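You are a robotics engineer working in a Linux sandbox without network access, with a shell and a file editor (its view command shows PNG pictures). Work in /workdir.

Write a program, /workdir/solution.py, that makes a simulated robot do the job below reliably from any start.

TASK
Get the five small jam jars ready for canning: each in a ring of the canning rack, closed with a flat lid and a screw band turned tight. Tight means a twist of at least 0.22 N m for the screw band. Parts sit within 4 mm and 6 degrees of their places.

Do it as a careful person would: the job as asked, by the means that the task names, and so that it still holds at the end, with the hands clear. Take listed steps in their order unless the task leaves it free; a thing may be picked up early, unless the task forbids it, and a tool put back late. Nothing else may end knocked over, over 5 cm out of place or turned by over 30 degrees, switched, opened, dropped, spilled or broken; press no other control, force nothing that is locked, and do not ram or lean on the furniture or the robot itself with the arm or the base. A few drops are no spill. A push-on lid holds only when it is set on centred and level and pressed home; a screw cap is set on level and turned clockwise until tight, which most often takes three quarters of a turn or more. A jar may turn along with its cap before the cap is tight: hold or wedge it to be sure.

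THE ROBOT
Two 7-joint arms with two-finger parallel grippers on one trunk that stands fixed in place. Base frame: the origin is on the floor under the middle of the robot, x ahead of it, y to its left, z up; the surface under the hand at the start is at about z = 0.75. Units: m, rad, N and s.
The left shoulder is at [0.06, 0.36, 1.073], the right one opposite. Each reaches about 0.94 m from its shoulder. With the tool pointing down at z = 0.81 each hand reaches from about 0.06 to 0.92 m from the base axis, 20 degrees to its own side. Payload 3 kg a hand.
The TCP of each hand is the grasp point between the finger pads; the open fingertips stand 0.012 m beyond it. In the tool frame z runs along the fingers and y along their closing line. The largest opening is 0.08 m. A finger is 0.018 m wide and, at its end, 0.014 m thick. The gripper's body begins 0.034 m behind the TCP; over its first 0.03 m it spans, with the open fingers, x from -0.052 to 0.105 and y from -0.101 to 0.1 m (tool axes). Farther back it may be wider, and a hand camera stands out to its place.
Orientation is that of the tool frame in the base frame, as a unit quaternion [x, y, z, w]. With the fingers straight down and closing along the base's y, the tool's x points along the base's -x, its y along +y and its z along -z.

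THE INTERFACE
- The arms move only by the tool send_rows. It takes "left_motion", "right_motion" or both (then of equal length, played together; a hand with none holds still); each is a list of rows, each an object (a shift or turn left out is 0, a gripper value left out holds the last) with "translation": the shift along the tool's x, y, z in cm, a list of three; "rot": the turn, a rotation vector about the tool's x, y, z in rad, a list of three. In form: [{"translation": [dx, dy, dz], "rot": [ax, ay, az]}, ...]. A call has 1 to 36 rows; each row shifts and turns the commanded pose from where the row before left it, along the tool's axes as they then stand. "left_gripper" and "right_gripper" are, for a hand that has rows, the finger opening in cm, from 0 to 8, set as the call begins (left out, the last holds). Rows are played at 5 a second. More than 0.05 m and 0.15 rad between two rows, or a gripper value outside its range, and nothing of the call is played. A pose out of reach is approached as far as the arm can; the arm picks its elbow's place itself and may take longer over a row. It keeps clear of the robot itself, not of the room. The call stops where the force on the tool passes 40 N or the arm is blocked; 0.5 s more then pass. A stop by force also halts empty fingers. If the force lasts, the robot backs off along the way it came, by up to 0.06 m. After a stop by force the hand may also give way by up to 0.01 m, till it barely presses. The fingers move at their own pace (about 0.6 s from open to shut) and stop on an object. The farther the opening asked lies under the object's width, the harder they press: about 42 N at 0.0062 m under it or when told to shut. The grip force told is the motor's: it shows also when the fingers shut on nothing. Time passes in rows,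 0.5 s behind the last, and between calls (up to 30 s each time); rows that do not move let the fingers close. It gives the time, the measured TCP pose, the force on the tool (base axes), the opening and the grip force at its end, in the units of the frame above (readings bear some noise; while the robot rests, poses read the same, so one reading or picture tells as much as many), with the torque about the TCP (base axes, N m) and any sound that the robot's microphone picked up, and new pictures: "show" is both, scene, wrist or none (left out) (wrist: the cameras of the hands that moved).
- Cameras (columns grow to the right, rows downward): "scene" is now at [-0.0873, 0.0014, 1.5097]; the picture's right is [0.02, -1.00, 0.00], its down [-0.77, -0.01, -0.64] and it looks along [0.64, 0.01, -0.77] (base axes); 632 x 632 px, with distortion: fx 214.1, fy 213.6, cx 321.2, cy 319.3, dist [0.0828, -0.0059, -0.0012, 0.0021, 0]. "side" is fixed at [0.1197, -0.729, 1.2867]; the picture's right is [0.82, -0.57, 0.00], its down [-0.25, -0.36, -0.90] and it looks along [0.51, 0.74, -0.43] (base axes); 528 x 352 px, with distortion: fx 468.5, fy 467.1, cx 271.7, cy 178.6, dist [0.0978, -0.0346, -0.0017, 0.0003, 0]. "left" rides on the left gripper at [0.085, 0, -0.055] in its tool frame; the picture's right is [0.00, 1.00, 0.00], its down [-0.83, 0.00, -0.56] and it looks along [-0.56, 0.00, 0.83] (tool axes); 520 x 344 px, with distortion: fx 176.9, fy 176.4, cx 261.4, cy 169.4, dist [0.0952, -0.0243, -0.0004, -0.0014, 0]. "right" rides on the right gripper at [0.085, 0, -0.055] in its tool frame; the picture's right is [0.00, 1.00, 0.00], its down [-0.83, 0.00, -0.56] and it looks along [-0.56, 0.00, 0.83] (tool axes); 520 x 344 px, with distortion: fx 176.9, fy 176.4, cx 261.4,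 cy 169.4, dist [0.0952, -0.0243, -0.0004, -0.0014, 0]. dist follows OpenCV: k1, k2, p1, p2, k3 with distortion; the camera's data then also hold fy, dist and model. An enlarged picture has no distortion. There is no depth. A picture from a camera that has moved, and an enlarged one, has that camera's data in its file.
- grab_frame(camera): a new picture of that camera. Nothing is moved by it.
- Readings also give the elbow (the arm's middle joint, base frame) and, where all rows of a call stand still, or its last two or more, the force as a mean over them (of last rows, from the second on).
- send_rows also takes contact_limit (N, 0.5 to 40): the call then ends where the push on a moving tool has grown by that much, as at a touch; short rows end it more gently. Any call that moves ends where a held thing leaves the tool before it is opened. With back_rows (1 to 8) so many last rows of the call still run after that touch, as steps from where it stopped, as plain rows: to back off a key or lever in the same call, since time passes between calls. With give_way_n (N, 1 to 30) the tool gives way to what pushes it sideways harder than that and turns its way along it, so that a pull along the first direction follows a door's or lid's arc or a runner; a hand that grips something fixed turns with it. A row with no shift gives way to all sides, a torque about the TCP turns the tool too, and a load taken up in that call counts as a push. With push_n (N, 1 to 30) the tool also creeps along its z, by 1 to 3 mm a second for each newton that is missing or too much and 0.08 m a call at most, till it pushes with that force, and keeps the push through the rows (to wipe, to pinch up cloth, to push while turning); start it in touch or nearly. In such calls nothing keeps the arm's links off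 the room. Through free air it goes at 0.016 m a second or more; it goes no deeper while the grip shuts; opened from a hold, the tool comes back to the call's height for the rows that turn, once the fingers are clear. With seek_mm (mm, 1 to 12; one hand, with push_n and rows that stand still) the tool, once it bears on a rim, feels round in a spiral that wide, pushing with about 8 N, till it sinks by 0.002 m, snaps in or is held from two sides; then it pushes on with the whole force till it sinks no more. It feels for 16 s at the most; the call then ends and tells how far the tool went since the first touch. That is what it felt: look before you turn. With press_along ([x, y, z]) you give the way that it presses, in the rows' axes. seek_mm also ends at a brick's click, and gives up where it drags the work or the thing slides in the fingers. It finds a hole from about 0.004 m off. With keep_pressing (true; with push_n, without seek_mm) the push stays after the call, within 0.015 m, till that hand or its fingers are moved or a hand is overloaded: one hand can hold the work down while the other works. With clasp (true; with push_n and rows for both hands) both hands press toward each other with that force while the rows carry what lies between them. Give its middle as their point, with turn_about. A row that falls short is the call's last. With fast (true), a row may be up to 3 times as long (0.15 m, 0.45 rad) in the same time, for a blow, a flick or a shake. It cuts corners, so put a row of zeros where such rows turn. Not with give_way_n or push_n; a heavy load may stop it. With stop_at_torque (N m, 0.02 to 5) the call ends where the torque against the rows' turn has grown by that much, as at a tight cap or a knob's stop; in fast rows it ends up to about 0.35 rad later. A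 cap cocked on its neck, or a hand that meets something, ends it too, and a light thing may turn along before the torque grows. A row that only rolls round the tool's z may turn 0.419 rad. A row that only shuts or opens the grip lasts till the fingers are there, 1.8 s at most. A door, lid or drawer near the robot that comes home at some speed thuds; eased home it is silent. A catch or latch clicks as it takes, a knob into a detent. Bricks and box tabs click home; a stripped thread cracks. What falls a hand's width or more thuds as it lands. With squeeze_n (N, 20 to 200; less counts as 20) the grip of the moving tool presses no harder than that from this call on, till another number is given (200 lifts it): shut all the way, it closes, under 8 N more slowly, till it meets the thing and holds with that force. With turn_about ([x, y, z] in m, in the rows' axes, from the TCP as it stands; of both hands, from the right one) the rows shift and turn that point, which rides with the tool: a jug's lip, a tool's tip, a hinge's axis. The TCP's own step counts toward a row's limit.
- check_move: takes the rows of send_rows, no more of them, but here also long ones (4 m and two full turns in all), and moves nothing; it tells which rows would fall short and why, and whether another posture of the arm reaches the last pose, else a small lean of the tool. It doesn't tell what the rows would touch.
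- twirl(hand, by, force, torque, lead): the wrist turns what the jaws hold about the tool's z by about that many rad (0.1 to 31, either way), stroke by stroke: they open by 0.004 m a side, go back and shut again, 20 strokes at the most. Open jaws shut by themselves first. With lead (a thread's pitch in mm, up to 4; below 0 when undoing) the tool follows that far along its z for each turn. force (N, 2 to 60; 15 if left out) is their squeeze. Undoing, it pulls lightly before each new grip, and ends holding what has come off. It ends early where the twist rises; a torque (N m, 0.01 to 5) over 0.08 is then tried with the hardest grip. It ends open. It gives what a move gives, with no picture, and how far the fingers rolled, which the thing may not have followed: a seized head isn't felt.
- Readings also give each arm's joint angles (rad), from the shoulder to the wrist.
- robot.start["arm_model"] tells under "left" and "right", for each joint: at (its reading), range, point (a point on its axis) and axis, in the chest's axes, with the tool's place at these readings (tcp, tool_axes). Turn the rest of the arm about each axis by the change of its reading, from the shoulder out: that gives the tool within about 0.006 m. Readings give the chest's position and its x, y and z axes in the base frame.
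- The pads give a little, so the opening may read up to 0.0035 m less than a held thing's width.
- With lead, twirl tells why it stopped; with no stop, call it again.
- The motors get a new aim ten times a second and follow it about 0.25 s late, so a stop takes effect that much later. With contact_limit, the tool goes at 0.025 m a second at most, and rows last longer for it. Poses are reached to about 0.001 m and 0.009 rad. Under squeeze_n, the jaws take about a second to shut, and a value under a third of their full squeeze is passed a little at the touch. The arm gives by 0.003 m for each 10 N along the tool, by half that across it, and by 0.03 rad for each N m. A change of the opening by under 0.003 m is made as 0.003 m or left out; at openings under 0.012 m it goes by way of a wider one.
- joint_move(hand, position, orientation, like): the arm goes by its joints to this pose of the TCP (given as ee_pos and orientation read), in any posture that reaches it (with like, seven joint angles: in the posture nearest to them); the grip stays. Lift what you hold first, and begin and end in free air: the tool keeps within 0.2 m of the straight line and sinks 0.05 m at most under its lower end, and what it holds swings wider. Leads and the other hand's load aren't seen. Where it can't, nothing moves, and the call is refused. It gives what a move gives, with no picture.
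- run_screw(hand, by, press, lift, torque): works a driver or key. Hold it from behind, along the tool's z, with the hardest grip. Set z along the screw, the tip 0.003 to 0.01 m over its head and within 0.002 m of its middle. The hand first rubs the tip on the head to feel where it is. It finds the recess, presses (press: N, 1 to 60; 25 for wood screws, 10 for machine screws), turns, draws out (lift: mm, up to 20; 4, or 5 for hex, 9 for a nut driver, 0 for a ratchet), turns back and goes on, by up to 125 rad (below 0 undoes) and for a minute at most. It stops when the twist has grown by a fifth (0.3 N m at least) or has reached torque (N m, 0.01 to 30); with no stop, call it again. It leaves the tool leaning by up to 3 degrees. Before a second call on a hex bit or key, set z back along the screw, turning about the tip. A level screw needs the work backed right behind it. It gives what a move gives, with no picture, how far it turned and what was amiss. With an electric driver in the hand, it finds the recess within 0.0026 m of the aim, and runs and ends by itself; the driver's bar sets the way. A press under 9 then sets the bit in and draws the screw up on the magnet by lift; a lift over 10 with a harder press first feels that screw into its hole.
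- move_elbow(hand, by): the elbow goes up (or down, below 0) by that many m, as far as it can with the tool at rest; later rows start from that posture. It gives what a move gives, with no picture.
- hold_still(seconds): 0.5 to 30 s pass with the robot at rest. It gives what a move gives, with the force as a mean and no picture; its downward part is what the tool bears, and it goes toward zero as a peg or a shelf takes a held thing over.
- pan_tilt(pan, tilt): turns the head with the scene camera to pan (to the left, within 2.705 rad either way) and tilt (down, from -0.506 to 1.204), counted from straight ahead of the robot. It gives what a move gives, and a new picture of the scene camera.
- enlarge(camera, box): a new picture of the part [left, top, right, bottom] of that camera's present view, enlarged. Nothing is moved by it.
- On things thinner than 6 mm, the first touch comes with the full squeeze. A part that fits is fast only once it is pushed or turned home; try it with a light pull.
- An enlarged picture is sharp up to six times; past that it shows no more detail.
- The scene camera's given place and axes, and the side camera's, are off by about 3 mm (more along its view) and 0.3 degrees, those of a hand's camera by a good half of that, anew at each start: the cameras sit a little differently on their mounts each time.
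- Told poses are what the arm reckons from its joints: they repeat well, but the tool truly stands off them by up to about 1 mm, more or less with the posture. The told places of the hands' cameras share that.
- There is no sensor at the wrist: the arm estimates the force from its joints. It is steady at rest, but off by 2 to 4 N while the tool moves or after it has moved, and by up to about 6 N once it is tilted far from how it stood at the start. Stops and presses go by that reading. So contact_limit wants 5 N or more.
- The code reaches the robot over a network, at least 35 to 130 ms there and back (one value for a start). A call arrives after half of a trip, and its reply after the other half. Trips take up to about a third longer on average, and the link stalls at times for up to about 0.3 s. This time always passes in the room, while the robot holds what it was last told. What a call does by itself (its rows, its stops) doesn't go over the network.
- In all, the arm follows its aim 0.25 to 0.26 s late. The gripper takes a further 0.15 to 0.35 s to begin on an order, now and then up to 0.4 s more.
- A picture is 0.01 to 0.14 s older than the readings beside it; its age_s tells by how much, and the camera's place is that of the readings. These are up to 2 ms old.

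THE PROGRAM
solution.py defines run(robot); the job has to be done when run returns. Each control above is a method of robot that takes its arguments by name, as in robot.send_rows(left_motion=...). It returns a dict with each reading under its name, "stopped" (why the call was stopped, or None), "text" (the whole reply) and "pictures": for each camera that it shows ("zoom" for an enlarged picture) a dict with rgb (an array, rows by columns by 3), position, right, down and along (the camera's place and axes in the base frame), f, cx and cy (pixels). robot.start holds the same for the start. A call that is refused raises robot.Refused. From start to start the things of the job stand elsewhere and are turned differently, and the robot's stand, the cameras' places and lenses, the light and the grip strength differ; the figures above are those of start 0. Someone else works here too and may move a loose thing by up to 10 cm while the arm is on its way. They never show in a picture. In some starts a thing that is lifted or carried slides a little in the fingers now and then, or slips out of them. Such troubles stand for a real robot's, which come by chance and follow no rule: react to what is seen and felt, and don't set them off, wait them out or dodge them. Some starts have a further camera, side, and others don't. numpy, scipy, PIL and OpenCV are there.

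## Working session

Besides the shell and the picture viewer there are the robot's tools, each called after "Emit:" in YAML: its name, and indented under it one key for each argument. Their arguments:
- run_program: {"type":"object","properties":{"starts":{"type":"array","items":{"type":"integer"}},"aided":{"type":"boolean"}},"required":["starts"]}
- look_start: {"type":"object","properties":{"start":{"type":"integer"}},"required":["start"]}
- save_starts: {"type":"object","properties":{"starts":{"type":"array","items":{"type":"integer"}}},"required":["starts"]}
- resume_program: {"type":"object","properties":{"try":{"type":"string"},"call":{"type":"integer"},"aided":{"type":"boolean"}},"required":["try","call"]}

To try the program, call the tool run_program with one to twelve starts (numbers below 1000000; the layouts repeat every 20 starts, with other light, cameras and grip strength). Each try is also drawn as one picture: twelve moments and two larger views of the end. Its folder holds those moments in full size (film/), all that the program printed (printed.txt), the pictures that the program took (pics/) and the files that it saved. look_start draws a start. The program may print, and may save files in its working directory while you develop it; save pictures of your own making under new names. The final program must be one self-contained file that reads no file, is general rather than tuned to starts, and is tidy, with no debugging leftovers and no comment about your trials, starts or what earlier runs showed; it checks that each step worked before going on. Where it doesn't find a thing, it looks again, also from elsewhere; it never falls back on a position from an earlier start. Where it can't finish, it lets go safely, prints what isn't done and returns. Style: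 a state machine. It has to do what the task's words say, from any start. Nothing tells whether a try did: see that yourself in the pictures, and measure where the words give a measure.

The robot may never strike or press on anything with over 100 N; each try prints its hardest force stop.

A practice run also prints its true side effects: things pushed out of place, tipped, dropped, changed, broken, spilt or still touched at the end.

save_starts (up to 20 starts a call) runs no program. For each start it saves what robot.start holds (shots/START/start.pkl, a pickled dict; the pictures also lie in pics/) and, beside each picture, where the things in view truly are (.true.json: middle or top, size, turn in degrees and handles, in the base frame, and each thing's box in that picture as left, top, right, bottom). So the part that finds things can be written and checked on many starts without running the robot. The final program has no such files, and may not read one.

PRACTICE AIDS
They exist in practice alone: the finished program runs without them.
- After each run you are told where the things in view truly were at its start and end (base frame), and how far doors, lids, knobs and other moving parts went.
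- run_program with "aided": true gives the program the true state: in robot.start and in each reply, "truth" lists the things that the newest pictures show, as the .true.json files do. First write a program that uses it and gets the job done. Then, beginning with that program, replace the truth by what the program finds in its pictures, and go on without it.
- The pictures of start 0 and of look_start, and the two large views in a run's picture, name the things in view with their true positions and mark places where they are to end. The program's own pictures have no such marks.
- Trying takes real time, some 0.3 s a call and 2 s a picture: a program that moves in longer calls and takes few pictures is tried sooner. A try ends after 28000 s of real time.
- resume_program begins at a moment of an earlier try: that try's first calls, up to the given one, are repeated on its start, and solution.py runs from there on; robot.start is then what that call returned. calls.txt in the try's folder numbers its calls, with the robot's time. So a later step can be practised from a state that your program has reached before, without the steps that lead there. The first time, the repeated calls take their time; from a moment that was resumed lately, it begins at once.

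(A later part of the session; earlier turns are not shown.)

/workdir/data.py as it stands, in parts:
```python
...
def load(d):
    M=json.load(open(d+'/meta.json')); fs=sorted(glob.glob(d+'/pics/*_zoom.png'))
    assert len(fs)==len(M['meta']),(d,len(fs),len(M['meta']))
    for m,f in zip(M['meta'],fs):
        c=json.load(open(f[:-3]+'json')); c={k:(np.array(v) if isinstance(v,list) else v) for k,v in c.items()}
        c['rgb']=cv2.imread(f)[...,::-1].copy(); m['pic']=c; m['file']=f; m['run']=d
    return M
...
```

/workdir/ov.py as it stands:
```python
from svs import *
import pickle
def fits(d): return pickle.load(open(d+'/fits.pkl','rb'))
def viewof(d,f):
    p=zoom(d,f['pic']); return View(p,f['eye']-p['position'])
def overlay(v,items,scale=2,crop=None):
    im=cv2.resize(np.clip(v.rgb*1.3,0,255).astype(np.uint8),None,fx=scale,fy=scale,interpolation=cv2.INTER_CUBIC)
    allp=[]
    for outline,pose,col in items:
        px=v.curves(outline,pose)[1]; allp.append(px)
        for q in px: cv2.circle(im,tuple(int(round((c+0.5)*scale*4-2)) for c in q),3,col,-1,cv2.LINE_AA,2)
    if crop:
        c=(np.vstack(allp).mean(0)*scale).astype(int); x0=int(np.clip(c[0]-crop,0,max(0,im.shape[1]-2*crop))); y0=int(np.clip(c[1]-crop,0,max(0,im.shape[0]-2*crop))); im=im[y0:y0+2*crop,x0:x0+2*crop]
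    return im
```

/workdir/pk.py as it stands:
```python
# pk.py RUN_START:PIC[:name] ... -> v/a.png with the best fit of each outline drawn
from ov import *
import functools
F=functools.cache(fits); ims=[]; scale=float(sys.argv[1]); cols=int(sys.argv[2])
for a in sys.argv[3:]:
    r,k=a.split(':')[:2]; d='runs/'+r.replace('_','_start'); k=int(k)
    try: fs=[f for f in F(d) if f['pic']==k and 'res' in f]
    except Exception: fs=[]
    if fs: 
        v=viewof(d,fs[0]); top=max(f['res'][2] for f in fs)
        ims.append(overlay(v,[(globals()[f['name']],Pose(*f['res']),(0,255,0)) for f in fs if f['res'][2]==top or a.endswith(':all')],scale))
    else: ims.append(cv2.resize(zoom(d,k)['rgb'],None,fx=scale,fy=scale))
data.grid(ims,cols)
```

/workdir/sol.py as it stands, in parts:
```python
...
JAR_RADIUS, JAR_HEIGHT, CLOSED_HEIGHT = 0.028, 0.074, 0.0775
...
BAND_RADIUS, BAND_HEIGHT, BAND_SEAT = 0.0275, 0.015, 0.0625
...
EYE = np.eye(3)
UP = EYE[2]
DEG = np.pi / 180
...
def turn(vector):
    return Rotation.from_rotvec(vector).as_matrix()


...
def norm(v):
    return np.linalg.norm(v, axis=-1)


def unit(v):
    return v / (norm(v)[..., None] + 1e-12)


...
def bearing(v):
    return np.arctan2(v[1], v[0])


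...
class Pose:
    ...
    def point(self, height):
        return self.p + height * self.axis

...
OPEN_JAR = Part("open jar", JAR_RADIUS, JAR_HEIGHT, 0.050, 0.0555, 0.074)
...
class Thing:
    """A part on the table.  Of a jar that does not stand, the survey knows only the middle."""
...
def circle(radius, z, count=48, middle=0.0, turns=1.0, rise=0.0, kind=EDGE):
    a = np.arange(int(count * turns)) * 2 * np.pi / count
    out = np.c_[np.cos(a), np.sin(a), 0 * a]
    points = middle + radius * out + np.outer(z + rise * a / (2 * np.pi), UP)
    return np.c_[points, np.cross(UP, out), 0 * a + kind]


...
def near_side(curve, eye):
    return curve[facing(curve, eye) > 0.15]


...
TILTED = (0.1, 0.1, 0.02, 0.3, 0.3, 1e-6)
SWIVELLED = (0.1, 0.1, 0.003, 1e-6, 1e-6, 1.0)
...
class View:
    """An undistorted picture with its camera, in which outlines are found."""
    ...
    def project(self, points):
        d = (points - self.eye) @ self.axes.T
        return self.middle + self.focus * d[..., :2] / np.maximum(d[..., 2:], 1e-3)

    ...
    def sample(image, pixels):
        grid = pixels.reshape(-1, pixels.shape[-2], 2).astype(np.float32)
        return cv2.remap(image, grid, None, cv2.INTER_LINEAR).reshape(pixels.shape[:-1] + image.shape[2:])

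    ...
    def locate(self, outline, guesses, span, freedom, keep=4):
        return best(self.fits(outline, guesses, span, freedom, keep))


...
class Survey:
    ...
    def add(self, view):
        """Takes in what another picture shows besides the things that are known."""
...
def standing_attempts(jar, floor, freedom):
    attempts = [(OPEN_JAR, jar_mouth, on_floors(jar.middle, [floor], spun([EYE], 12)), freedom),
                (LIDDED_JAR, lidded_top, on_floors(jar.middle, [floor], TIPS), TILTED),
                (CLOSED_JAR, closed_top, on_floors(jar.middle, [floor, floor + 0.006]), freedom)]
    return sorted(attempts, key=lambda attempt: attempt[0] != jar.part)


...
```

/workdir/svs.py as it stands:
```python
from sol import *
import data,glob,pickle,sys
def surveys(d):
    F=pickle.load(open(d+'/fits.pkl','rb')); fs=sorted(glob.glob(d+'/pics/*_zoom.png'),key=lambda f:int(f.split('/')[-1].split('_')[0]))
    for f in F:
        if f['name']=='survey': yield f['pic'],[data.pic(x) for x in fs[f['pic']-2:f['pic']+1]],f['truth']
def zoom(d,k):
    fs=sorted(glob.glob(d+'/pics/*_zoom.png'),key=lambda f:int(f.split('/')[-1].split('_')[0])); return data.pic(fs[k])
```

View /workdir/v/a.png

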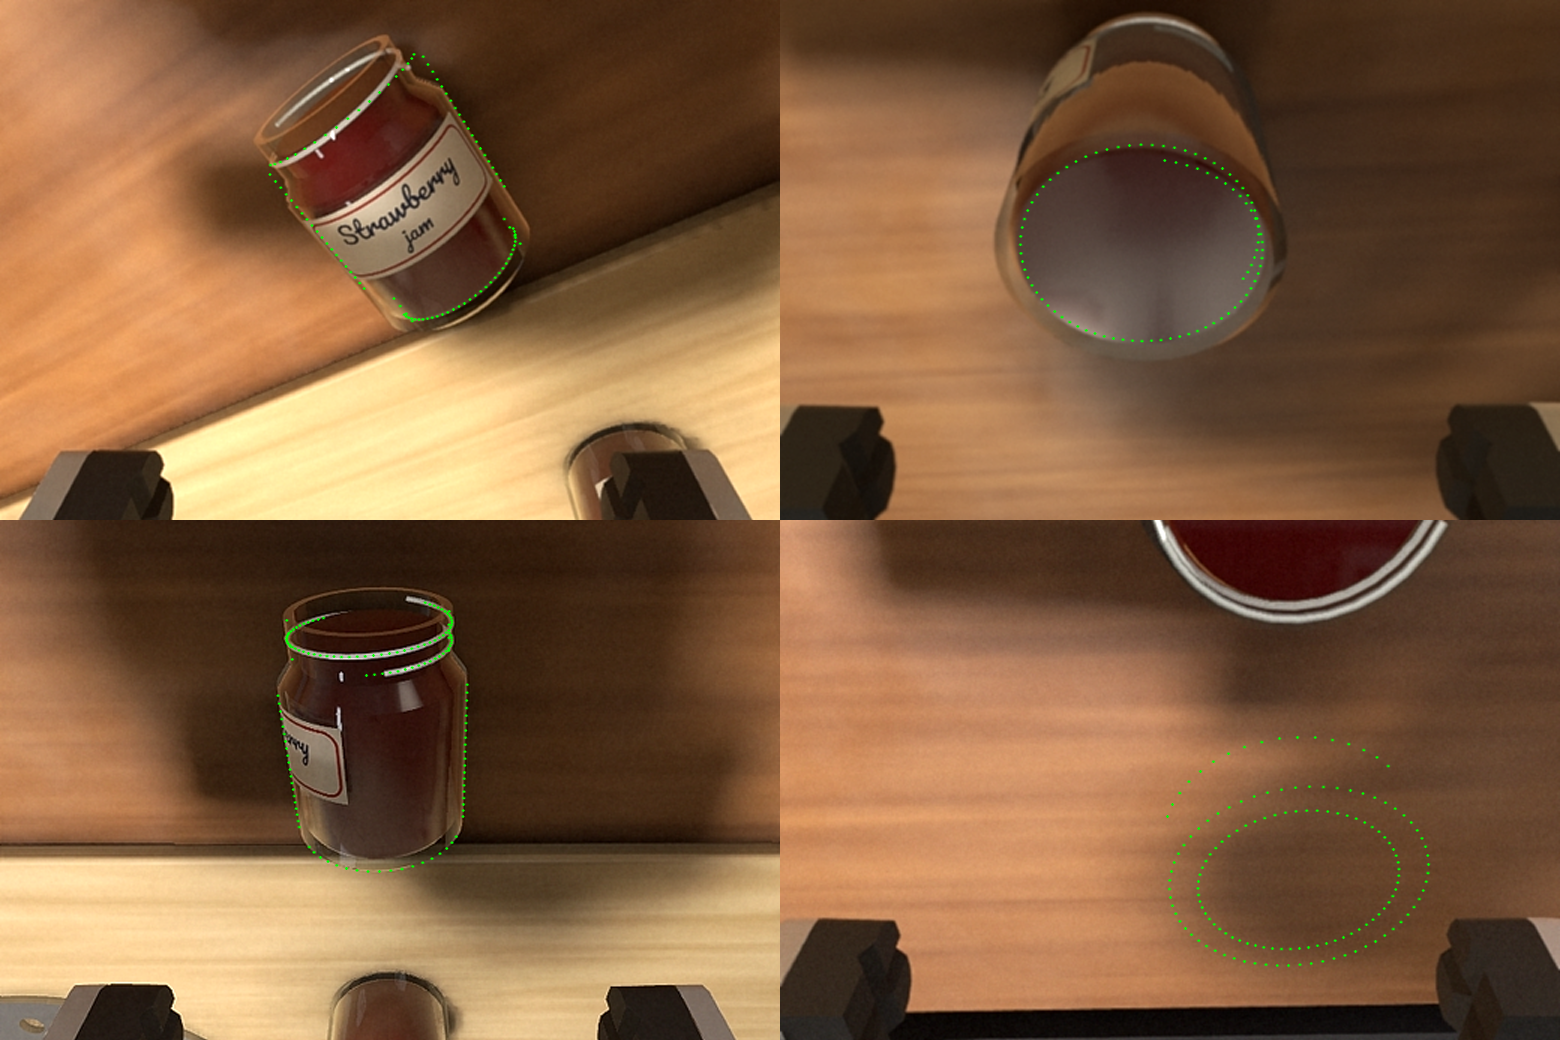

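```bash
cd /workdir; grep -v '^$' runs/019_start122/printed.txt | awk '/fit pic/{match($0,/q[0-9.]+/); q=substr($0,RSTART+1,RLENGTH-1); if(q>=best){best=q; bl=$0}; next} {if(bl!=""){last=bl; bl=""; best=0}} /Trouble/{print last; print}' | cut -c1-150; for s in 128 132 135; do echo $s; grep -v '^$' runs/019_start$s/printed.txt | grep -B7 "^Trouble" | grep -v "joint_move\|^--" | cut -c1-135; done
```

```text
  fit pic3 jar_mouth q0.73 p[604.2,265.,761.6] tilt0.1 err [-1.9,2.,-0.4] tt0
Trouble: the open jar is not where it was
  fit pic21 rack_plate q0.29 p[705.4,80.7,761.4] tilt0.0 err [0.4,-0.3,-0.6] tt0
Trouble: the rack is not where it was
  fit pic34 jar_mouth q0.71 p[607.8,262.5,759.5] tilt0.6 err [1.4,-0.5,-2.5] tt0
Trouble: the open jar is not where it was
  fit pic54 jar_mouth q0.72 p[607.4,262.7,759.3] tilt0.2 err [1.3,-0.2,-2.7] tt0
Trouble: the open jar is not where it was
  fit pic78 jar_mouth q0.68 p[607.6,262.6,759.2] tilt0.4 err [1.3,-0.3,-2.8] tt0
Trouble: the open jar is not where it was
  fit pic98 jar_mouth q0.70 p[607.7,262.5,759.4] tilt0.6 err [1.4,-0.4,-2.6] tt0
Trouble: the open jar is not where it was
  fit pic112 rack_plate q0.21 p[705.3,80.7,761.7] tilt0.0 err [0.3,-0.3,-0.3] tt0
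Trouble: the rack is not where it was
  fit pic120 lidded_top q0.41 p[409.9,-38.5,764.2] tilt0.6 err [-5.2,7.1,14.2] tt0
Trouble: the closed jar is not where it was
128
    #131 t245 l n1 gripper=7.4 p[679.5,415.2,906.3] F[-1.3, 2.3, 1.3] w74.1 q-0.1,0.0 
  fit pic23 jar_mouth q0.69 p[682.4,414.2,759.3] tilt0.4 err [1.2,-1.6,-2.7] tt0
  plan open jar left tilt0 roll50 cost0.27 stretch0.539
    #133 t247 l n3 gripper=7.4 p[681.8,414.9,857.7] F[-0.7, 1.9, 0.3] w74.1 q-0.1,0.0 
    #134 t249 l n11 contact_limit=7.0 p[682.6,414.9,847.8] F[0.3, 1.9, 0.0] w74.1 q-0.1,0.0 stopped in row 5 (left hand): TOUCH, as far
    #135 t250 l n9 contact_limit=7.0 p[683.2,414.2,847.9] F[0.2, 2.9, 0.7] w74.1 q-0.1,0.0 stopped in row 3 (left hand): TOUCH, as far 
Trouble: the fingers met something at the open jar
    #402 t832 l n3  p[410.6,-50.,850.9] F[-0.2, 1.7, -1.0] w74.1 q0.4,0.1 
    #403 t834 l n4  p[410.9,-50.,939.7] F[-0.9, 2.1, -1.0] w74.1 q0.4,0.0 
    #406 t841 r n3 gripper=8.0 p[410.3,-50.4,873.4] F[-1.7, -0.5, -1.0] w80.2 q0.0,0.0 
  fit pic63 jar_mouth q0.70 p[412.,-49.5,749.8] tilt0.0 err [1.,-0.5,-0.2] tt0
== take_lid #407 t841
Trouble: no hand gets at the lid
132
    #122 t219 l n1 gripper=7.4 p[772.6,174.6,905.9] F[1.8, -0.3, 1.3] w73.8 q-0.0,0.1 
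  fit pic21 jar_mouth q0.74 p[769.4,171.5,762.7] tilt0.4 err [-1.8,-1.5,0.7] tt0
  plan open jar left tilt0 roll50 cost0.32 stretch0.648
    #124 t222 l n3 gripper=7.4 p[769.3,171.3,858.] F[0.9, 0.6, 0.1] w73.8 q-0.0,0.1 
    #125 t225 l n11 contact_limit=7.0 p[768.9,172.1,811.7] F[0.7, 1.0, 0.5] w73.8 q-0.0,0.1 
    #126 t226 l n1 gripper=0.0 p[768.9,171.8,811.9] F[0.8, 0.4, 0.1] w0.0 q-0.0,0.1 
Trouble: the fingers did not shut on the open jar
    #492 t980 r n1  p[411.5,-48.9,837.2] F[2.7, -1.4, 2.0] w46.2 q-0.1,0.9 
    #493 t982 r n1 gripper=6.2 p[411.3,-48.9,837.2] F[2.6, -1.4, 1.6] w62.2 q-0.1,0.9 
== check_lid #493 t982
    #494 t983 r n1 gripper=6.2 p[410.6,-49.1,874.4] F[2.1, 0.0, -0.1] w62.2 q-0.1,1.0 
  fit pic79 lid_top q0.73 p[411.3,-49.3,821.9] tilt0.4 err [0.3,0.7,-0.1] tt0
  fit pic79 jar_neck q0.88 p[410.7,-49.3,750.1] tilt0.0 err [-0.3,0.7,0.1] tt0
== take_band #495 t983
Trouble: no hand gets at the band
    #597 t1184 r n16  p[702.1,40.7,875.7] F[0.4, -3.5, -2.0] w53.3 q-0.4,-0.3 
  fit pic95 closed_top q0.64 p[702.5,40.8,800.3] tilt0.9 err [0.,-0.2,0.2] tt1
  inhand closed jar p[0.2,-0.1,75.4] was[-0.1,0.,75.6] tilt[ 0.2 -0.3  0. ]
    #599 t1186 r n1  p[702.2,40.4,865.1] F[0.1, 0.0, -1.9] w53.3 q-0.4,-0.3 
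    #600 t1187 r n1  p[702.5,40.8,867.1] F[0.3, 0.1, -2.2] w53.3 q-0.4,-0.3 
    #601 t1188 r n9 contact_limit=7.0 p[702.6,41.7,859.1] F[0.9, -1.2, -1.4] w53.3 q-0.4,-0.3 stopped in row 4 (right hand): TOUCH, as 
    #602 t1190 r n7 contact_limit=7.0 p[702.5,41.4,858.9] F[0.8, -1.0, -1.5] w53.3 q-0.4,-0.3 stopped in row 3 (right hand): TOUCH, as 
Trouble: the jar does not go into its ring
135
    #243 t475 r n19  p[819.5,5.3,872.7] F[1.0, -1.1, -2.5] w53.3 q-0.6,-0.4 
  fit pic35 closed_top q0.37 p[817.1,4.9,798.6] tilt0.2 err [-3.6,-2.1,1.6] tt0
  inhand closed jar p[30.6,0.,69.2] was[30.6,0.,69.2] tilt[0. 0. 0.]
    #245 t477 r n1  p[819.5,4.6,866.] F[-0.3, -1.5, -3.7] w53.3 q-0.5,-0.4 
    #246 t478 r n1  p[819.6,4.7,866.4] F[-0.3, -1.6, -4.0] w53.3 q-0.5,-0.4 
    #247 t480 r n9 contact_limit=7.0 p[819.5,3.9,858.1] F[0.7, -1.8, -5.2] w53.3 q-0.5,-0.4 stopped in row 6 (right hand): TOUCH, as fa
    #248 t481 r n7 contact_limit=7.0 p[819.6,4.6,858.8] F[-0.3, -1.4, -4.0] w53.3 q-0.5,-0.4 stopped in row 3 (right hand): TOUCH, as f
Trouble: the jar does not go into its ring
    #589 t1160 r n15 gripper=6.6 p[844.2,-302.6,845.3] F[0.0, -2.2, -0.5] w66.4 q-0.2,-0.2 
  fit pic85 band_top q0.61 p[853.2,-305.,763.6] tilt0.1 err [-0.8,0.,2.1] tt0
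  plan band right tilt-8 roll-39 cost1.86 stretch0.687
    #591 t1162 r n3 gripper=6.6 p[849.4,-305.2,798.6] F[-0.7, -0.8, -0.5] w66.4 q-0.2,-0.2 
    #592 t1164 r n6 contact_limit=7.0 p[853.6,-306.1,777.2] F[0.6, -1.8, -0.4] w66.4 q-0.2,-0.2 
    #593 t1164 r n1  p[853.7,-304.4,776.8] F[0.0, -2.2, -2.7] w66.4 q-0.2,-0.2 
    #594 t1166 r n1 gripper=0.0 p[853.7,-304.3,776.6] F[0.4, -2.0, -2.5] w0.0 q-0.2,-0.2 
Trouble: the fingers did not shut on the band
```

```bash
cd /workdir; cat > tr2.py <<'E'
from ov import *
import glob
for d in sorted(glob.glob(f'runs/{sys.argv[1]}_start*')):
    try: F=fits(d)
    except Exception: continue
    out=[]
    for f in F:
        if f['name']=='rack_plate':
            t=[t for t in f['truth'] if 'rack' in t['name']][0]; p,R,q=f['res']
            a=(bearing(R[:,0])/DEG-t['turn']-90+36)%72-36 if 'turn' in t else list(t)
            out.append(f"q{q:.2f} {((p-t['centre'])[:2]*1e3).round(1)} a{a if isinstance(a,list) else round(a,1)}")
    print(d[-3:],*out,sep=' | ')
E
python3 tr2.py 019 | cut -c1-260;  python3 pk.py 1.1 3 019_122:3 019_122:34 019_122:120 019_122:21 019_122:112 019_132:93
```

```text
120 | q0.64 [ 1.3 -0.2] a['name', 'centre', 'size', 'yaw', 'tilt', 'foot_top_z'] | q0.66 [ 1.2 -0.3] a['name', 'centre', 'size', 'yaw', 'tilt', 'foot_top_z'] | q0.65 [ 0.9 -0.2] a['name', 'centre', 'size', 'yaw', 'tilt', 'foot_top_z'] | q0.59 [ 1.3 -0.3] a['na
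122 | q0.29 [ 0.4 -0.3] a['name', 'centre', 'size', 'yaw', 'tilt', 'foot_top_z'] | q0.43 [ 0.3 -1. ] a['name', 'centre', 'size', 'yaw', 'tilt', 'foot_top_z'] | q0.58 [0.2 0.5] a['name', 'centre', 'size', 'yaw', 'tilt', 'foot_top_z'] | q0.29 [ 0.3 -0.6] a['name
126 | q0.50 [-0.3 -0.7] a['name', 'centre', 'size', 'yaw', 'tilt', 'foot_top_z']
128 | q0.52 [ 0.5 -1.6] a['name', 'centre', 'size', 'yaw', 'tilt', 'foot_top_z'] | q0.53 [ 1.  -1.3] a['name', 'centre', 'size', 'yaw', 'tilt', 'foot_top_z'] | q0.45 [ 0.7 -1.3] a['name', 'centre', 'size', 'yaw', 'tilt', 'foot_top_z'] | q0.45 [ 1.  -1.6] a['na
129 | q0.64 [1.1 0.7] a['name', 'centre', 'size', 'yaw', 'tilt', 'foot_top_z'] | q0.63 [1.3 0.6] a['name', 'centre', 'size', 'yaw', 'tilt', 'foot_top_z'] | q0.57 [1.3 0.4] a['name', 'centre', 'size', 'yaw', 'tilt', 'foot_top_z'] | q0.56 [1.6 0.5] a['name', 'ce
132 | q0.68 [1.2 0.7] a['name', 'centre', 'size', 'yaw', 'tilt', 'foot_top_z'] | q0.64 [1.4 0.6] a['name', 'centre', 'size', 'yaw', 'tilt', 'foot_top_z'] | q0.61 [ 0.2 -0.8] a['name', 'centre', 'size', 'yaw', 'tilt', 'foot_top_z'] | q0.56 [1.3 0.7] a['name', '
133 | q0.60 [ 0.  -0.7] a['name', 'centre', 'size', 'yaw', 'tilt', 'foot_top_z'] | q0.59 [ 0.  -0.9] a['name', 'centre', 'size', 'yaw', 'tilt', 'foot_top_z'] | q0.54 [ 0.1 -0.8] a['name', 'centre', 'size', 'yaw', 'tilt', 'foot_top_z'] | q0.55 [-0.1 -1. ] a['na
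135 | q0.61 [-0.6  0.3] a['name', 'centre', 'size', 'yaw', 'tilt', 'foot_top_z'] | q0.49 [0.5 0.2] a['name', 'centre', 'size', 'yaw', 'tilt', 'foot_top_z'] | q0.48 [0.7 0.3] a['name', 'centre', 'size', 'yaw', 'tilt', 'foot_top_z'] | q0.60 [-0.1  0.3] a['name',
136 | q0.65 [-0.9  0.2] a['name', 'centre', 'size', 'yaw', 'tilt', 'foot_top_z'] | q0.63 [-1.   0.1] a['name', 'centre', 'size', 'yaw', 'tilt', 'foot_top_z'] | q0.56 [-1.2 -0.2] a['name', 'centre', 'size', 'yaw', 'tilt', 'foot_top_z'] | q0.55 [-0.8  0.1] a['na
139 | q0.62 [ 0.7 -0.4] a['name', 'centre', 'size', 'yaw', 'tilt', 'foot_top_z'] | q0.58 [ 0.6 -0.6] a['name', 'centre', 'size', 'yaw', 'tilt', 'foot_top_z'] | q0.55 [ 0.6 -0.7] a['name', 'centre', 'size', 'yaw', 'tilt', 'foot_top_z'] | q0.51 [ 0.8 -0.5] a['na
```

View /workdir/v/a.png

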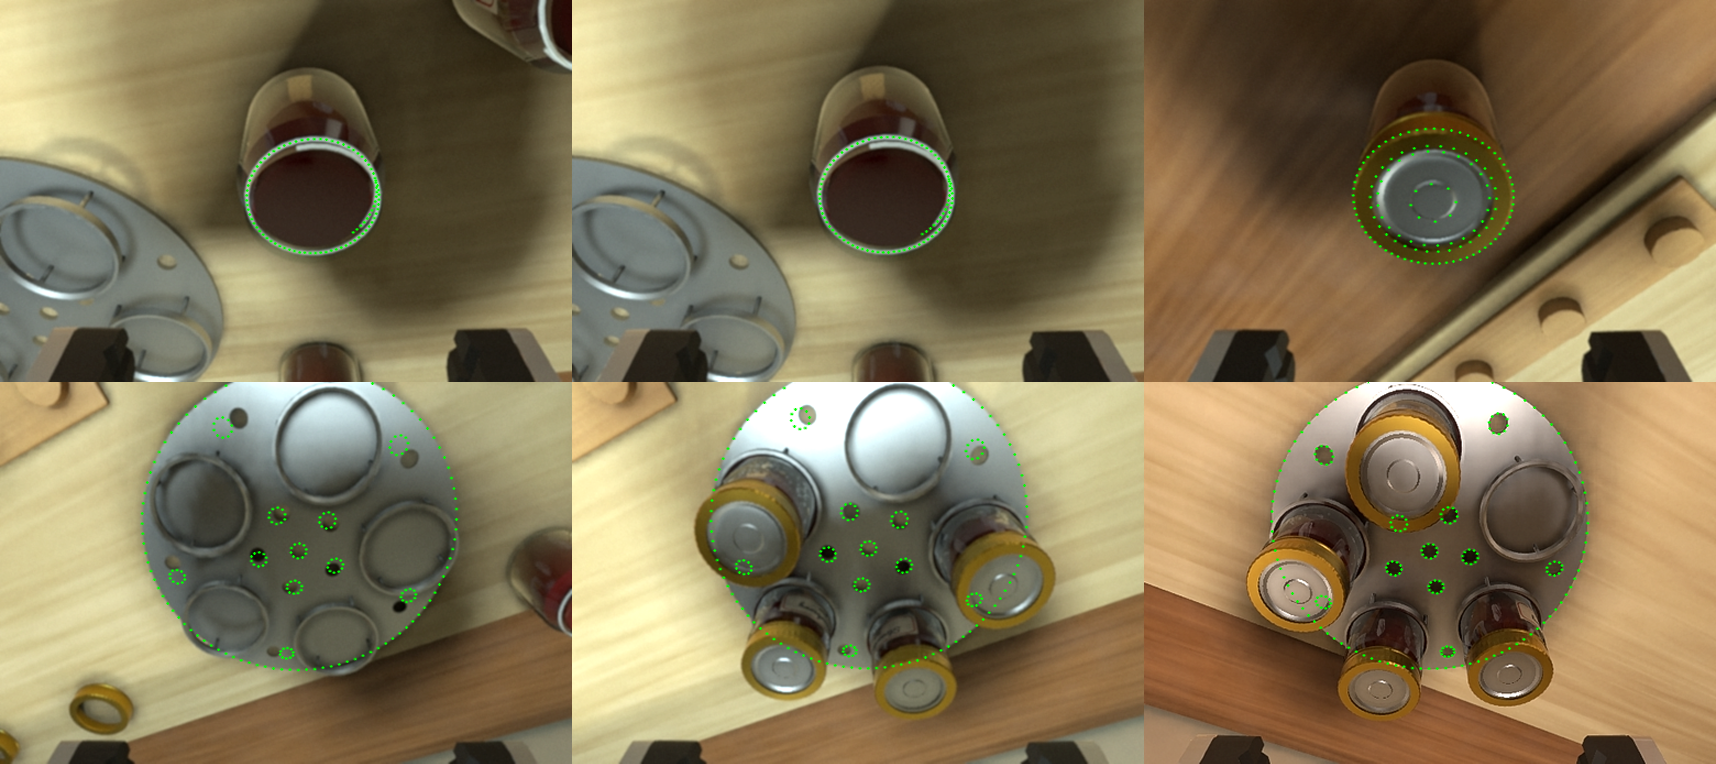

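```bash
cd /workdir; cat > tr2.py <<'E'
from ov import *
import glob
from multiprocessing import Pool
def one(d):
    try: F=fits(d)
    except Exception: return ''
    out=[]
    for f in F:
        if f['name']=='rack_plate':
            t=[t for t in f['truth'] if 'rack' in t['name']][0]; p,R,q=f['res']
            ang=lambda R:(bearing(R[:,0])/DEG-t['yaw']-90+36)%72-36
            v=viewof(d,f); G=Pose(*f['guess']); G.R=turn(2*DEG*UP)@G.R
            r=v.locate(rack_plate,[Pose(G.p,turn(a*DEG*UP)@G.R) for a in np.arange(-9,9.1,1.5)],0.02,SWIVELLED,keep=5)
            w=v.locate(rack_plate,[Pose(G.p+[0.03,0.04,0],turn(a*DEG*UP)@G.R) for a in (-2,0,2)],0.02,SWIVELLED,keep=3)
            out.append(f"g{ang(G.R):.0f} q{q:.2f} a{ang(R):.1f} > q{r.quality:.2f} a{ang(r.R):.1f} w{w.quality:.2f}")
    return ' | '.join([d[-3:]]+out)
with Pool(4) as P: print(*P.map(one,sorted(glob.glob(f'runs/{sys.argv[1]}_start*'))),sep='\n')
E
nproc; free -g | head -2; time python3 tr2.py 019
```

```text
2
               total        used        free      shared  buff/cache   available
Mem:               3           0           3           0           0           3
120 | g1 q0.64 a0.2 > q0.64 a0.2 w0.11 | g2 q0.66 a0.2 > q0.66 a0.2 w0.09 | g2 q0.65 a0.3 > q0.65 a0.3 w0.10 | g2 q0.59 a0.3 > q0.58 a0.3 w0.11 | g1 q0.53 a0.2 > q0.53 a0.2 w0.13
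122 | g6 q0.29 a6.9 > q0.49 a-0.2 w0.11 | g6 q0.43 a0.2 > q0.52 a-0.2 w0.09 | g5 q0.58 a-0.0 > q0.59 a-0.1 w0.13 | g6 q0.29 a1.6 > q0.48 a-0.2 w0.10 | g6 q0.26 a1.5 > q0.42 a-0.1 w0.10 | g6 q0.21 a2.8 > q0.39 a-0.1 w0.10 | g6 q0.22 a2.1 > q0.39 a-0.2 w0.10

126 | g-0 q0.50 a-0.3 > q0.50 a-0.3 w0.11
128 | g1 q0.52 a0.4 > q0.52 a0.4 w0.10 | g1 q0.53 a0.5 > q0.53 a0.5 w0.09 | g1 q0.45 a0.5 > q0.45 a0.5 w0.10 | g1 q0.45 a0.4 > q0.45 a0.4 w0.11 | g1 q0.43 a0.4 > q0.43 a0.4 w0.09
129 | g0 q0.64 a0.0 > q0.64 a0.0 w0.14 | g-0 q0.63 a-0.0 > q0.63 a-0.0 w0.13 | g-0 q0.57 a0.1 > q0.57 a0.1 w0.13 | g-0 q0.56 a0.0 > q0.56 a0.0 w0.13 | g-0 q0.53 a0.0 > q0.53 a0.0 w0.13

132 | g0 q0.68 a0.3 > q0.68 a0.3 w0.12 | g0 q0.64 a0.3 > q0.64 a0.3 w0.14 | g0 q0.61 a0.3 > q0.62 a0.3 w0.13 | g0 q0.56 a0.3 > q0.56 a0.3 w0.10 | g0 q0.51 a0.2 > q0.51 a0.2 w0.12 | g0 q0.51 a0.2 > q0.51 a0.2 w0.10
133 | g-0 q0.60 a0.1 > q0.60 a0.1 w0.10 | g-0 q0.59 a0.1 > q0.60 a0.1 w0.11 | g-0 q0.54 a0.0 > q0.54 a0.0 w0.11 | g0 q0.55 a0.0 > q0.56 a0.0 w0.14 | g-0 q0.54 a-0.0 > q0.54 a0.0 w0.13
135 | g-0 q0.61 a-0.1 > q0.61 a-0.1 w0.13 | g-0 q0.49 a-0.4 > q0.49 a-0.4 w0.10 | g-0 q0.48 a-0.5 > q0.49 a-0.5 w0.09 | g-0 q0.60 a-0.1 > q0.60 a-0.1 w0.13 | g-0 q0.55 a-0.1 > q0.55 a-0.1 w0.11 | g-0 q0.48 a-0.1 > q0.49 a-0.1 w0.12
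136 | g-3 q0.65 a-0.1 > q0.65 a-0.1 w0.13 | g-3 q0.63 a-0.1 > q0.63 a-0.1 w0.11 | g-1 q0.56 a-0.2 > q0.56 a-0.2 w0.12 | g-1 q0.55 a-0.1 > q0.55 a-0.0 w0.10 | g-1 q0.54 a-0.1 > q0.54 a-0.1 w0.11
139 | g0 q0.62 a-0.0 > q0.62 a-0.0 w0.13 | g0 q0.58 a0.0 > q0.58 a0.0 w0.12 | g0 q0.55 a0.0 > q0.56 a0.0 w0.13 | g-0 q0.51 a0.0 > q0.51 a0.0 w0.15 | g-0 q0.52 a-0.0 > q0.52 a-0.0 w0.12
real	0m23.150s
user	0m34.329s
sys	0m0.952s
```

```bash
cd /workdir; cat tj2.py; cat > col2.py <<'E'
# collect close views of jars with the true kind
from ov import *
import glob
out=[]
for d in sorted(glob.glob('runs/01[3-9]_start*')):
    try: F=fits(d)
    except Exception: continue
    seen=set(); n=0
    for f in F:
        if f['name'] in('jar_mouth','closed_top','lidded_top','jar_side','jar_neck','lid_top') and f.get('truth') and f['pic'] not in seen:
            g=Pose(*f['guess']); mid=g.point(0.037 if f['name']!='lid_top' else -0.035)
            J=[t for t in f['truth'] if 'jar' in t['name']]
            if not J: continue
            j=min(J,key=lambda t:norm(mid-t['centre'])); c=np.array(j['centre'])
            if norm(mid-c)>0.03 or c[2]>0.815 or (j['tilt']<5 and abs(c[2]-.803)<.002): continue
            near=lambda k:[t for t in f['truth'] if k in t['name'] and norm(np.array(t['centre'])-c)<0.043]
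            kind='C' if near('band') else 'L' if near('lid') else 'O'
            held=[t for t in f['truth'] if 'jar' not in t['name'] and 'rack' not in t['name'] and t['centre'][2]>.85]
            if held: continue
            seen.add(f['pic']); n+=1
            if n<=45: out.append(dict(d=d,pic=f['pic'],eye=f['eye'],kind=kind,c=c,tilt=j['tilt'],yaw=j['yaw'],guess=mid,name=f['name']))
pickle.dump(out,open('jarviews.pkl','wb'))
import collections; print(collections.Counter((o['kind'],min(2,int(o['tilt']>5)+int(o['tilt']>45))) for o in out), len({o['d'] for o in out}))
E
python3 col2.py
```

```text
# regression of find() / find_standing_jar() / kind_shown on recorded close views
from ov import *
import glob,time,multiprocessing as mp
cv2.setNumThreads(1)
def one(a):
    d,f=a; T=f['truth']; P=Pose(*f['res'])
    jars=[t for t in T if 'jar' in t['name']]
    j=min(jars,key=lambda t:norm((np.array(t['centre'])-P.p)[:2])); c=np.array(j['centre'])
    if norm((c-P.point(0.037))[:2])>0.04: return
    near=lambda n:any(n in t['name'] and norm(np.array(t['centre'])-c)<0.048 for t in T)
    kind=CLOSED_JAR if near('band') else LIDDED_JAR if near('lid') else OPEN_JAR
    v=viewof(d,f); t0=time.time()
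    th=Thing(OPEN_JAR,Pose(c-(0.037 if j["tilt"]<45 else 0.028)*UP+[0.006,-0.005,0],EYE))
    out=[]
    for fn in (find,find_standing_jar)[:2 if j['tilt']<3 and c[2]<0.79 else 1]:
        s=fn(v,th); e=s.pose.point(0.037)-c if s.pose.tilt>5*DEG else stood_up(s.pose,0.075).point(0.037)-c
        out.append((fn.__name__,d[5:],f['pic'],kind.name,s.part.name,round(s.pose.quality,2),(e*1000).round(1),round(s.pose.tilt/DEG),j['tilt'],round(time.time()-t0,1)))
    return out
if __name__=='__main__':
    A=[]
    for d in sorted(sum((glob.glob('runs/'+p) for p in sys.argv[1:]),[])):
        try: F=fits(d)
        except: continue
        done=set(); L=open(d+'/printed.txt').read().split('\n'); st=None; ok=set()
        for l in L:
            if l.startswith('=='): st=l.split()[1]
            if l.startswith('  fit pic') and st in('fetch_jar',): ok.add(int(l.split()[1][3:]))
        for f in F:
            if f['name'] in ('jar_mouth','lidded_top','closed_top','jar_neck') and f['pic'] not in done and f['pic'] in ok and f['truth']:
                done.add(f['pic']); A.append((d,f))
    R=[r for o in mp.Pool().map(one,A,1) if o for r in o]
    for r in R:
        if r[3]!=r[4] or r[5]<0.36 or norm(r[6][:2])>6 or abs(r[6][2])>8 or abs(r[7]-r[8])>6: print(*r)
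    print(len(R),'mean time',np.mean([r[-1] for r in R]))
Counter({('O', 0): 287, ('C', 0): 230, ('L', 0): 161, ('O', 2): 48, ('C', 2): 14, ('L', 2): 11, ('O', 1): 6}) 33
```

```bash
cd /workdir; cat > tk1.py <<'E'
from ov import *
import multiprocessing as mp
cv2.setNumThreads(1)
def one(o):
    p=zoom(o['d'],o['pic']); v=View(p,o['eye']-p['position']); base=o['c']-0.037*UP
    jar=Thing(OPEN_JAR,Pose(base+[0.004,-0.003,0],EYE)); r={}
    for part,outline,g,fr in standing_attempts(jar,base[2],TILTED):
        f=v.locate(outline,g,0.012,fr,keep=6); r[outline.__name__]=f
    J={'O':r['jar_mouth'],'L':r['lidded_top'],'C':r['closed_top']}[o['kind']]
    col=lambda im,*c:v.sample(im,v.project(np.vstack(c)[:,:3]@J.R.T+J.p))
    eye=J.R.T@(v.eye-J.p)
    band=[near_side(circle(0.027,BAND_SEAT+BAND_HEIGHT/2,24),eye)]
    if unit(eye-CLOSED_HEIGHT*UP)[2]>0.3 or len(band[0])==0: band.append(circle(0.0232,CLOSED_HEIGHT,24))
    m=[circle(x,JAR_HEIGHT,16) for x in (0.005,0.01,0.014)]
    return dict(o,q=[r[k].quality for k in('jar_mouth','lidded_top','closed_top')],hue=np.median(col(v.hue,*band)),red=np.percentile(col(v.redness,*m),85),mhue=np.median(col(v.hue,*m)),
       warm=np.median(col(v.warmth,*m)),bwarm=np.median(col(v.warmth,*band)),err=norm(J.point(.037)-o['c']),gr=np.median(col(v.green,*m)))
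if __name__=='__main__':
    O=[o for o in pickle.load(open('jarviews.pkl','rb')) if o['tilt']<3]
    R=mp.Pool().map(one,O,8); pickle.dump(R,open('tk1.pkl','wb'))
E
time python3 tk1.py; python3 - <<'E'
import pickle,numpy as np
R=pickle.load(open('/workdir/tk1.pkl','rb'))
for k in 'OLC':
    S=[r for r in R if r['kind']==k]; print(k,len(S))
    P=lambda v:np.percentile(v,[0,1,5,50,95,99,100]).round(2)
    for i,n in enumerate(('mouth','lidded','closed')): print('  q',n,P([r['q'][i] for r in S]))
    for n in('hue','red','mhue','warm','bwarm'): print('  ',n,P([r[n] for r in S]))
    i='OLC'.index(k)
    for r in S:
        if np.argmax(r['q'])!=i and k!='L' or r['q'][i]<0.38: print('    ',r['d'][5:],r['pic'],np.round(r['q'],2),round(r['hue'],2),round(r['red'],2),round(r['mhue'],2),round(r['err']*1e3))
E
```

```text
O 287
  q mouth [0.56 0.62 0.65 0.72 0.8  0.82 0.85]
  q lidded [0.2  0.22 0.24 0.29 0.41 0.42 0.44]
  q closed [0.16 0.21 0.23 0.3  0.37 0.39 0.4 ]
   hue [-0.14 -0.13 -0.07  0.01  0.08  0.12  0.13]
   red [0.28 0.34 0.46 1.02 1.49 1.63 1.8 ]
   mhue [0.07 0.07 0.18 0.54 1.19 1.32 1.45]
   warm [0.28 0.37 0.47 1.1  1.67 1.72 1.78]
   bwarm [0.35 0.44 0.55 0.77 0.97 1.   1.11]
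L 161
  q mouth [0.33 0.34 0.35 0.42 0.48 0.63 0.64]
  q lidded [0.27 0.35 0.45 0.58 0.66 0.7  0.73]
  q closed [0.15 0.17 0.18 0.24 0.3  0.35 0.38]
   hue [-0.07 -0.06 -0.06 -0.02  0.05  0.06  0.06]
   red [0.05 0.06 0.09 0.16 0.25 0.26 0.27]
   mhue [-0.12 -0.1  -0.08 -0.03  0.03  0.04  0.05]
   warm [0.06 0.1  0.17 0.34 0.55 0.58 0.6 ]
   bwarm [0.29 0.33 0.39 0.56 0.73 0.76 0.77]
     017_start81 44 [0.37 0.27 0.36] -0.05 0.15 -0.07 7
     017_start81 51 [0.37 0.34 0.32] -0.04 0.16 -0.07 5
     018_start113 10 [0.48 0.35 0.26] -0.01 0.17 -0.05 12
C 230
  q mouth [0.15 0.18 0.19 0.26 0.38 0.46 0.49]
  q lidded [0.21 0.22 0.23 0.26 0.3  0.35 0.42]
  q closed [0.34 0.37 0.41 0.54 0.64 0.67 0.7 ]
   hue [-1.03 -0.99 -0.96 -0.82 -0.61 -0.18 -0.14]
   red [-0.06 -0.05 -0.03  0.15  0.25  0.29  0.3 ]
   mhue [-0.15 -0.11 -0.09 -0.02  0.03  0.05  0.05]
   warm [-0.12 -0.1  -0.09  0.27  0.5   0.54  0.56]
   bwarm [0.15 0.2  1.03 1.54 1.88 1.91 1.96]
     017_start82 130 [0.37 0.22 0.36] -0.92 0.24 -0.08 8
     018_start102 36 [0.19 0.24 0.34] -0.69 0.13 0.02 6
     019_start126 28 [0.28 0.26 0.38] -0.99 0.2 -0.15 2
     019_start128 77 [0.18 0.27 0.37] -0.79 0.14 -0.03 2
real	4m0.737s
user	5m42.417s
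sys	0m14.516s
```

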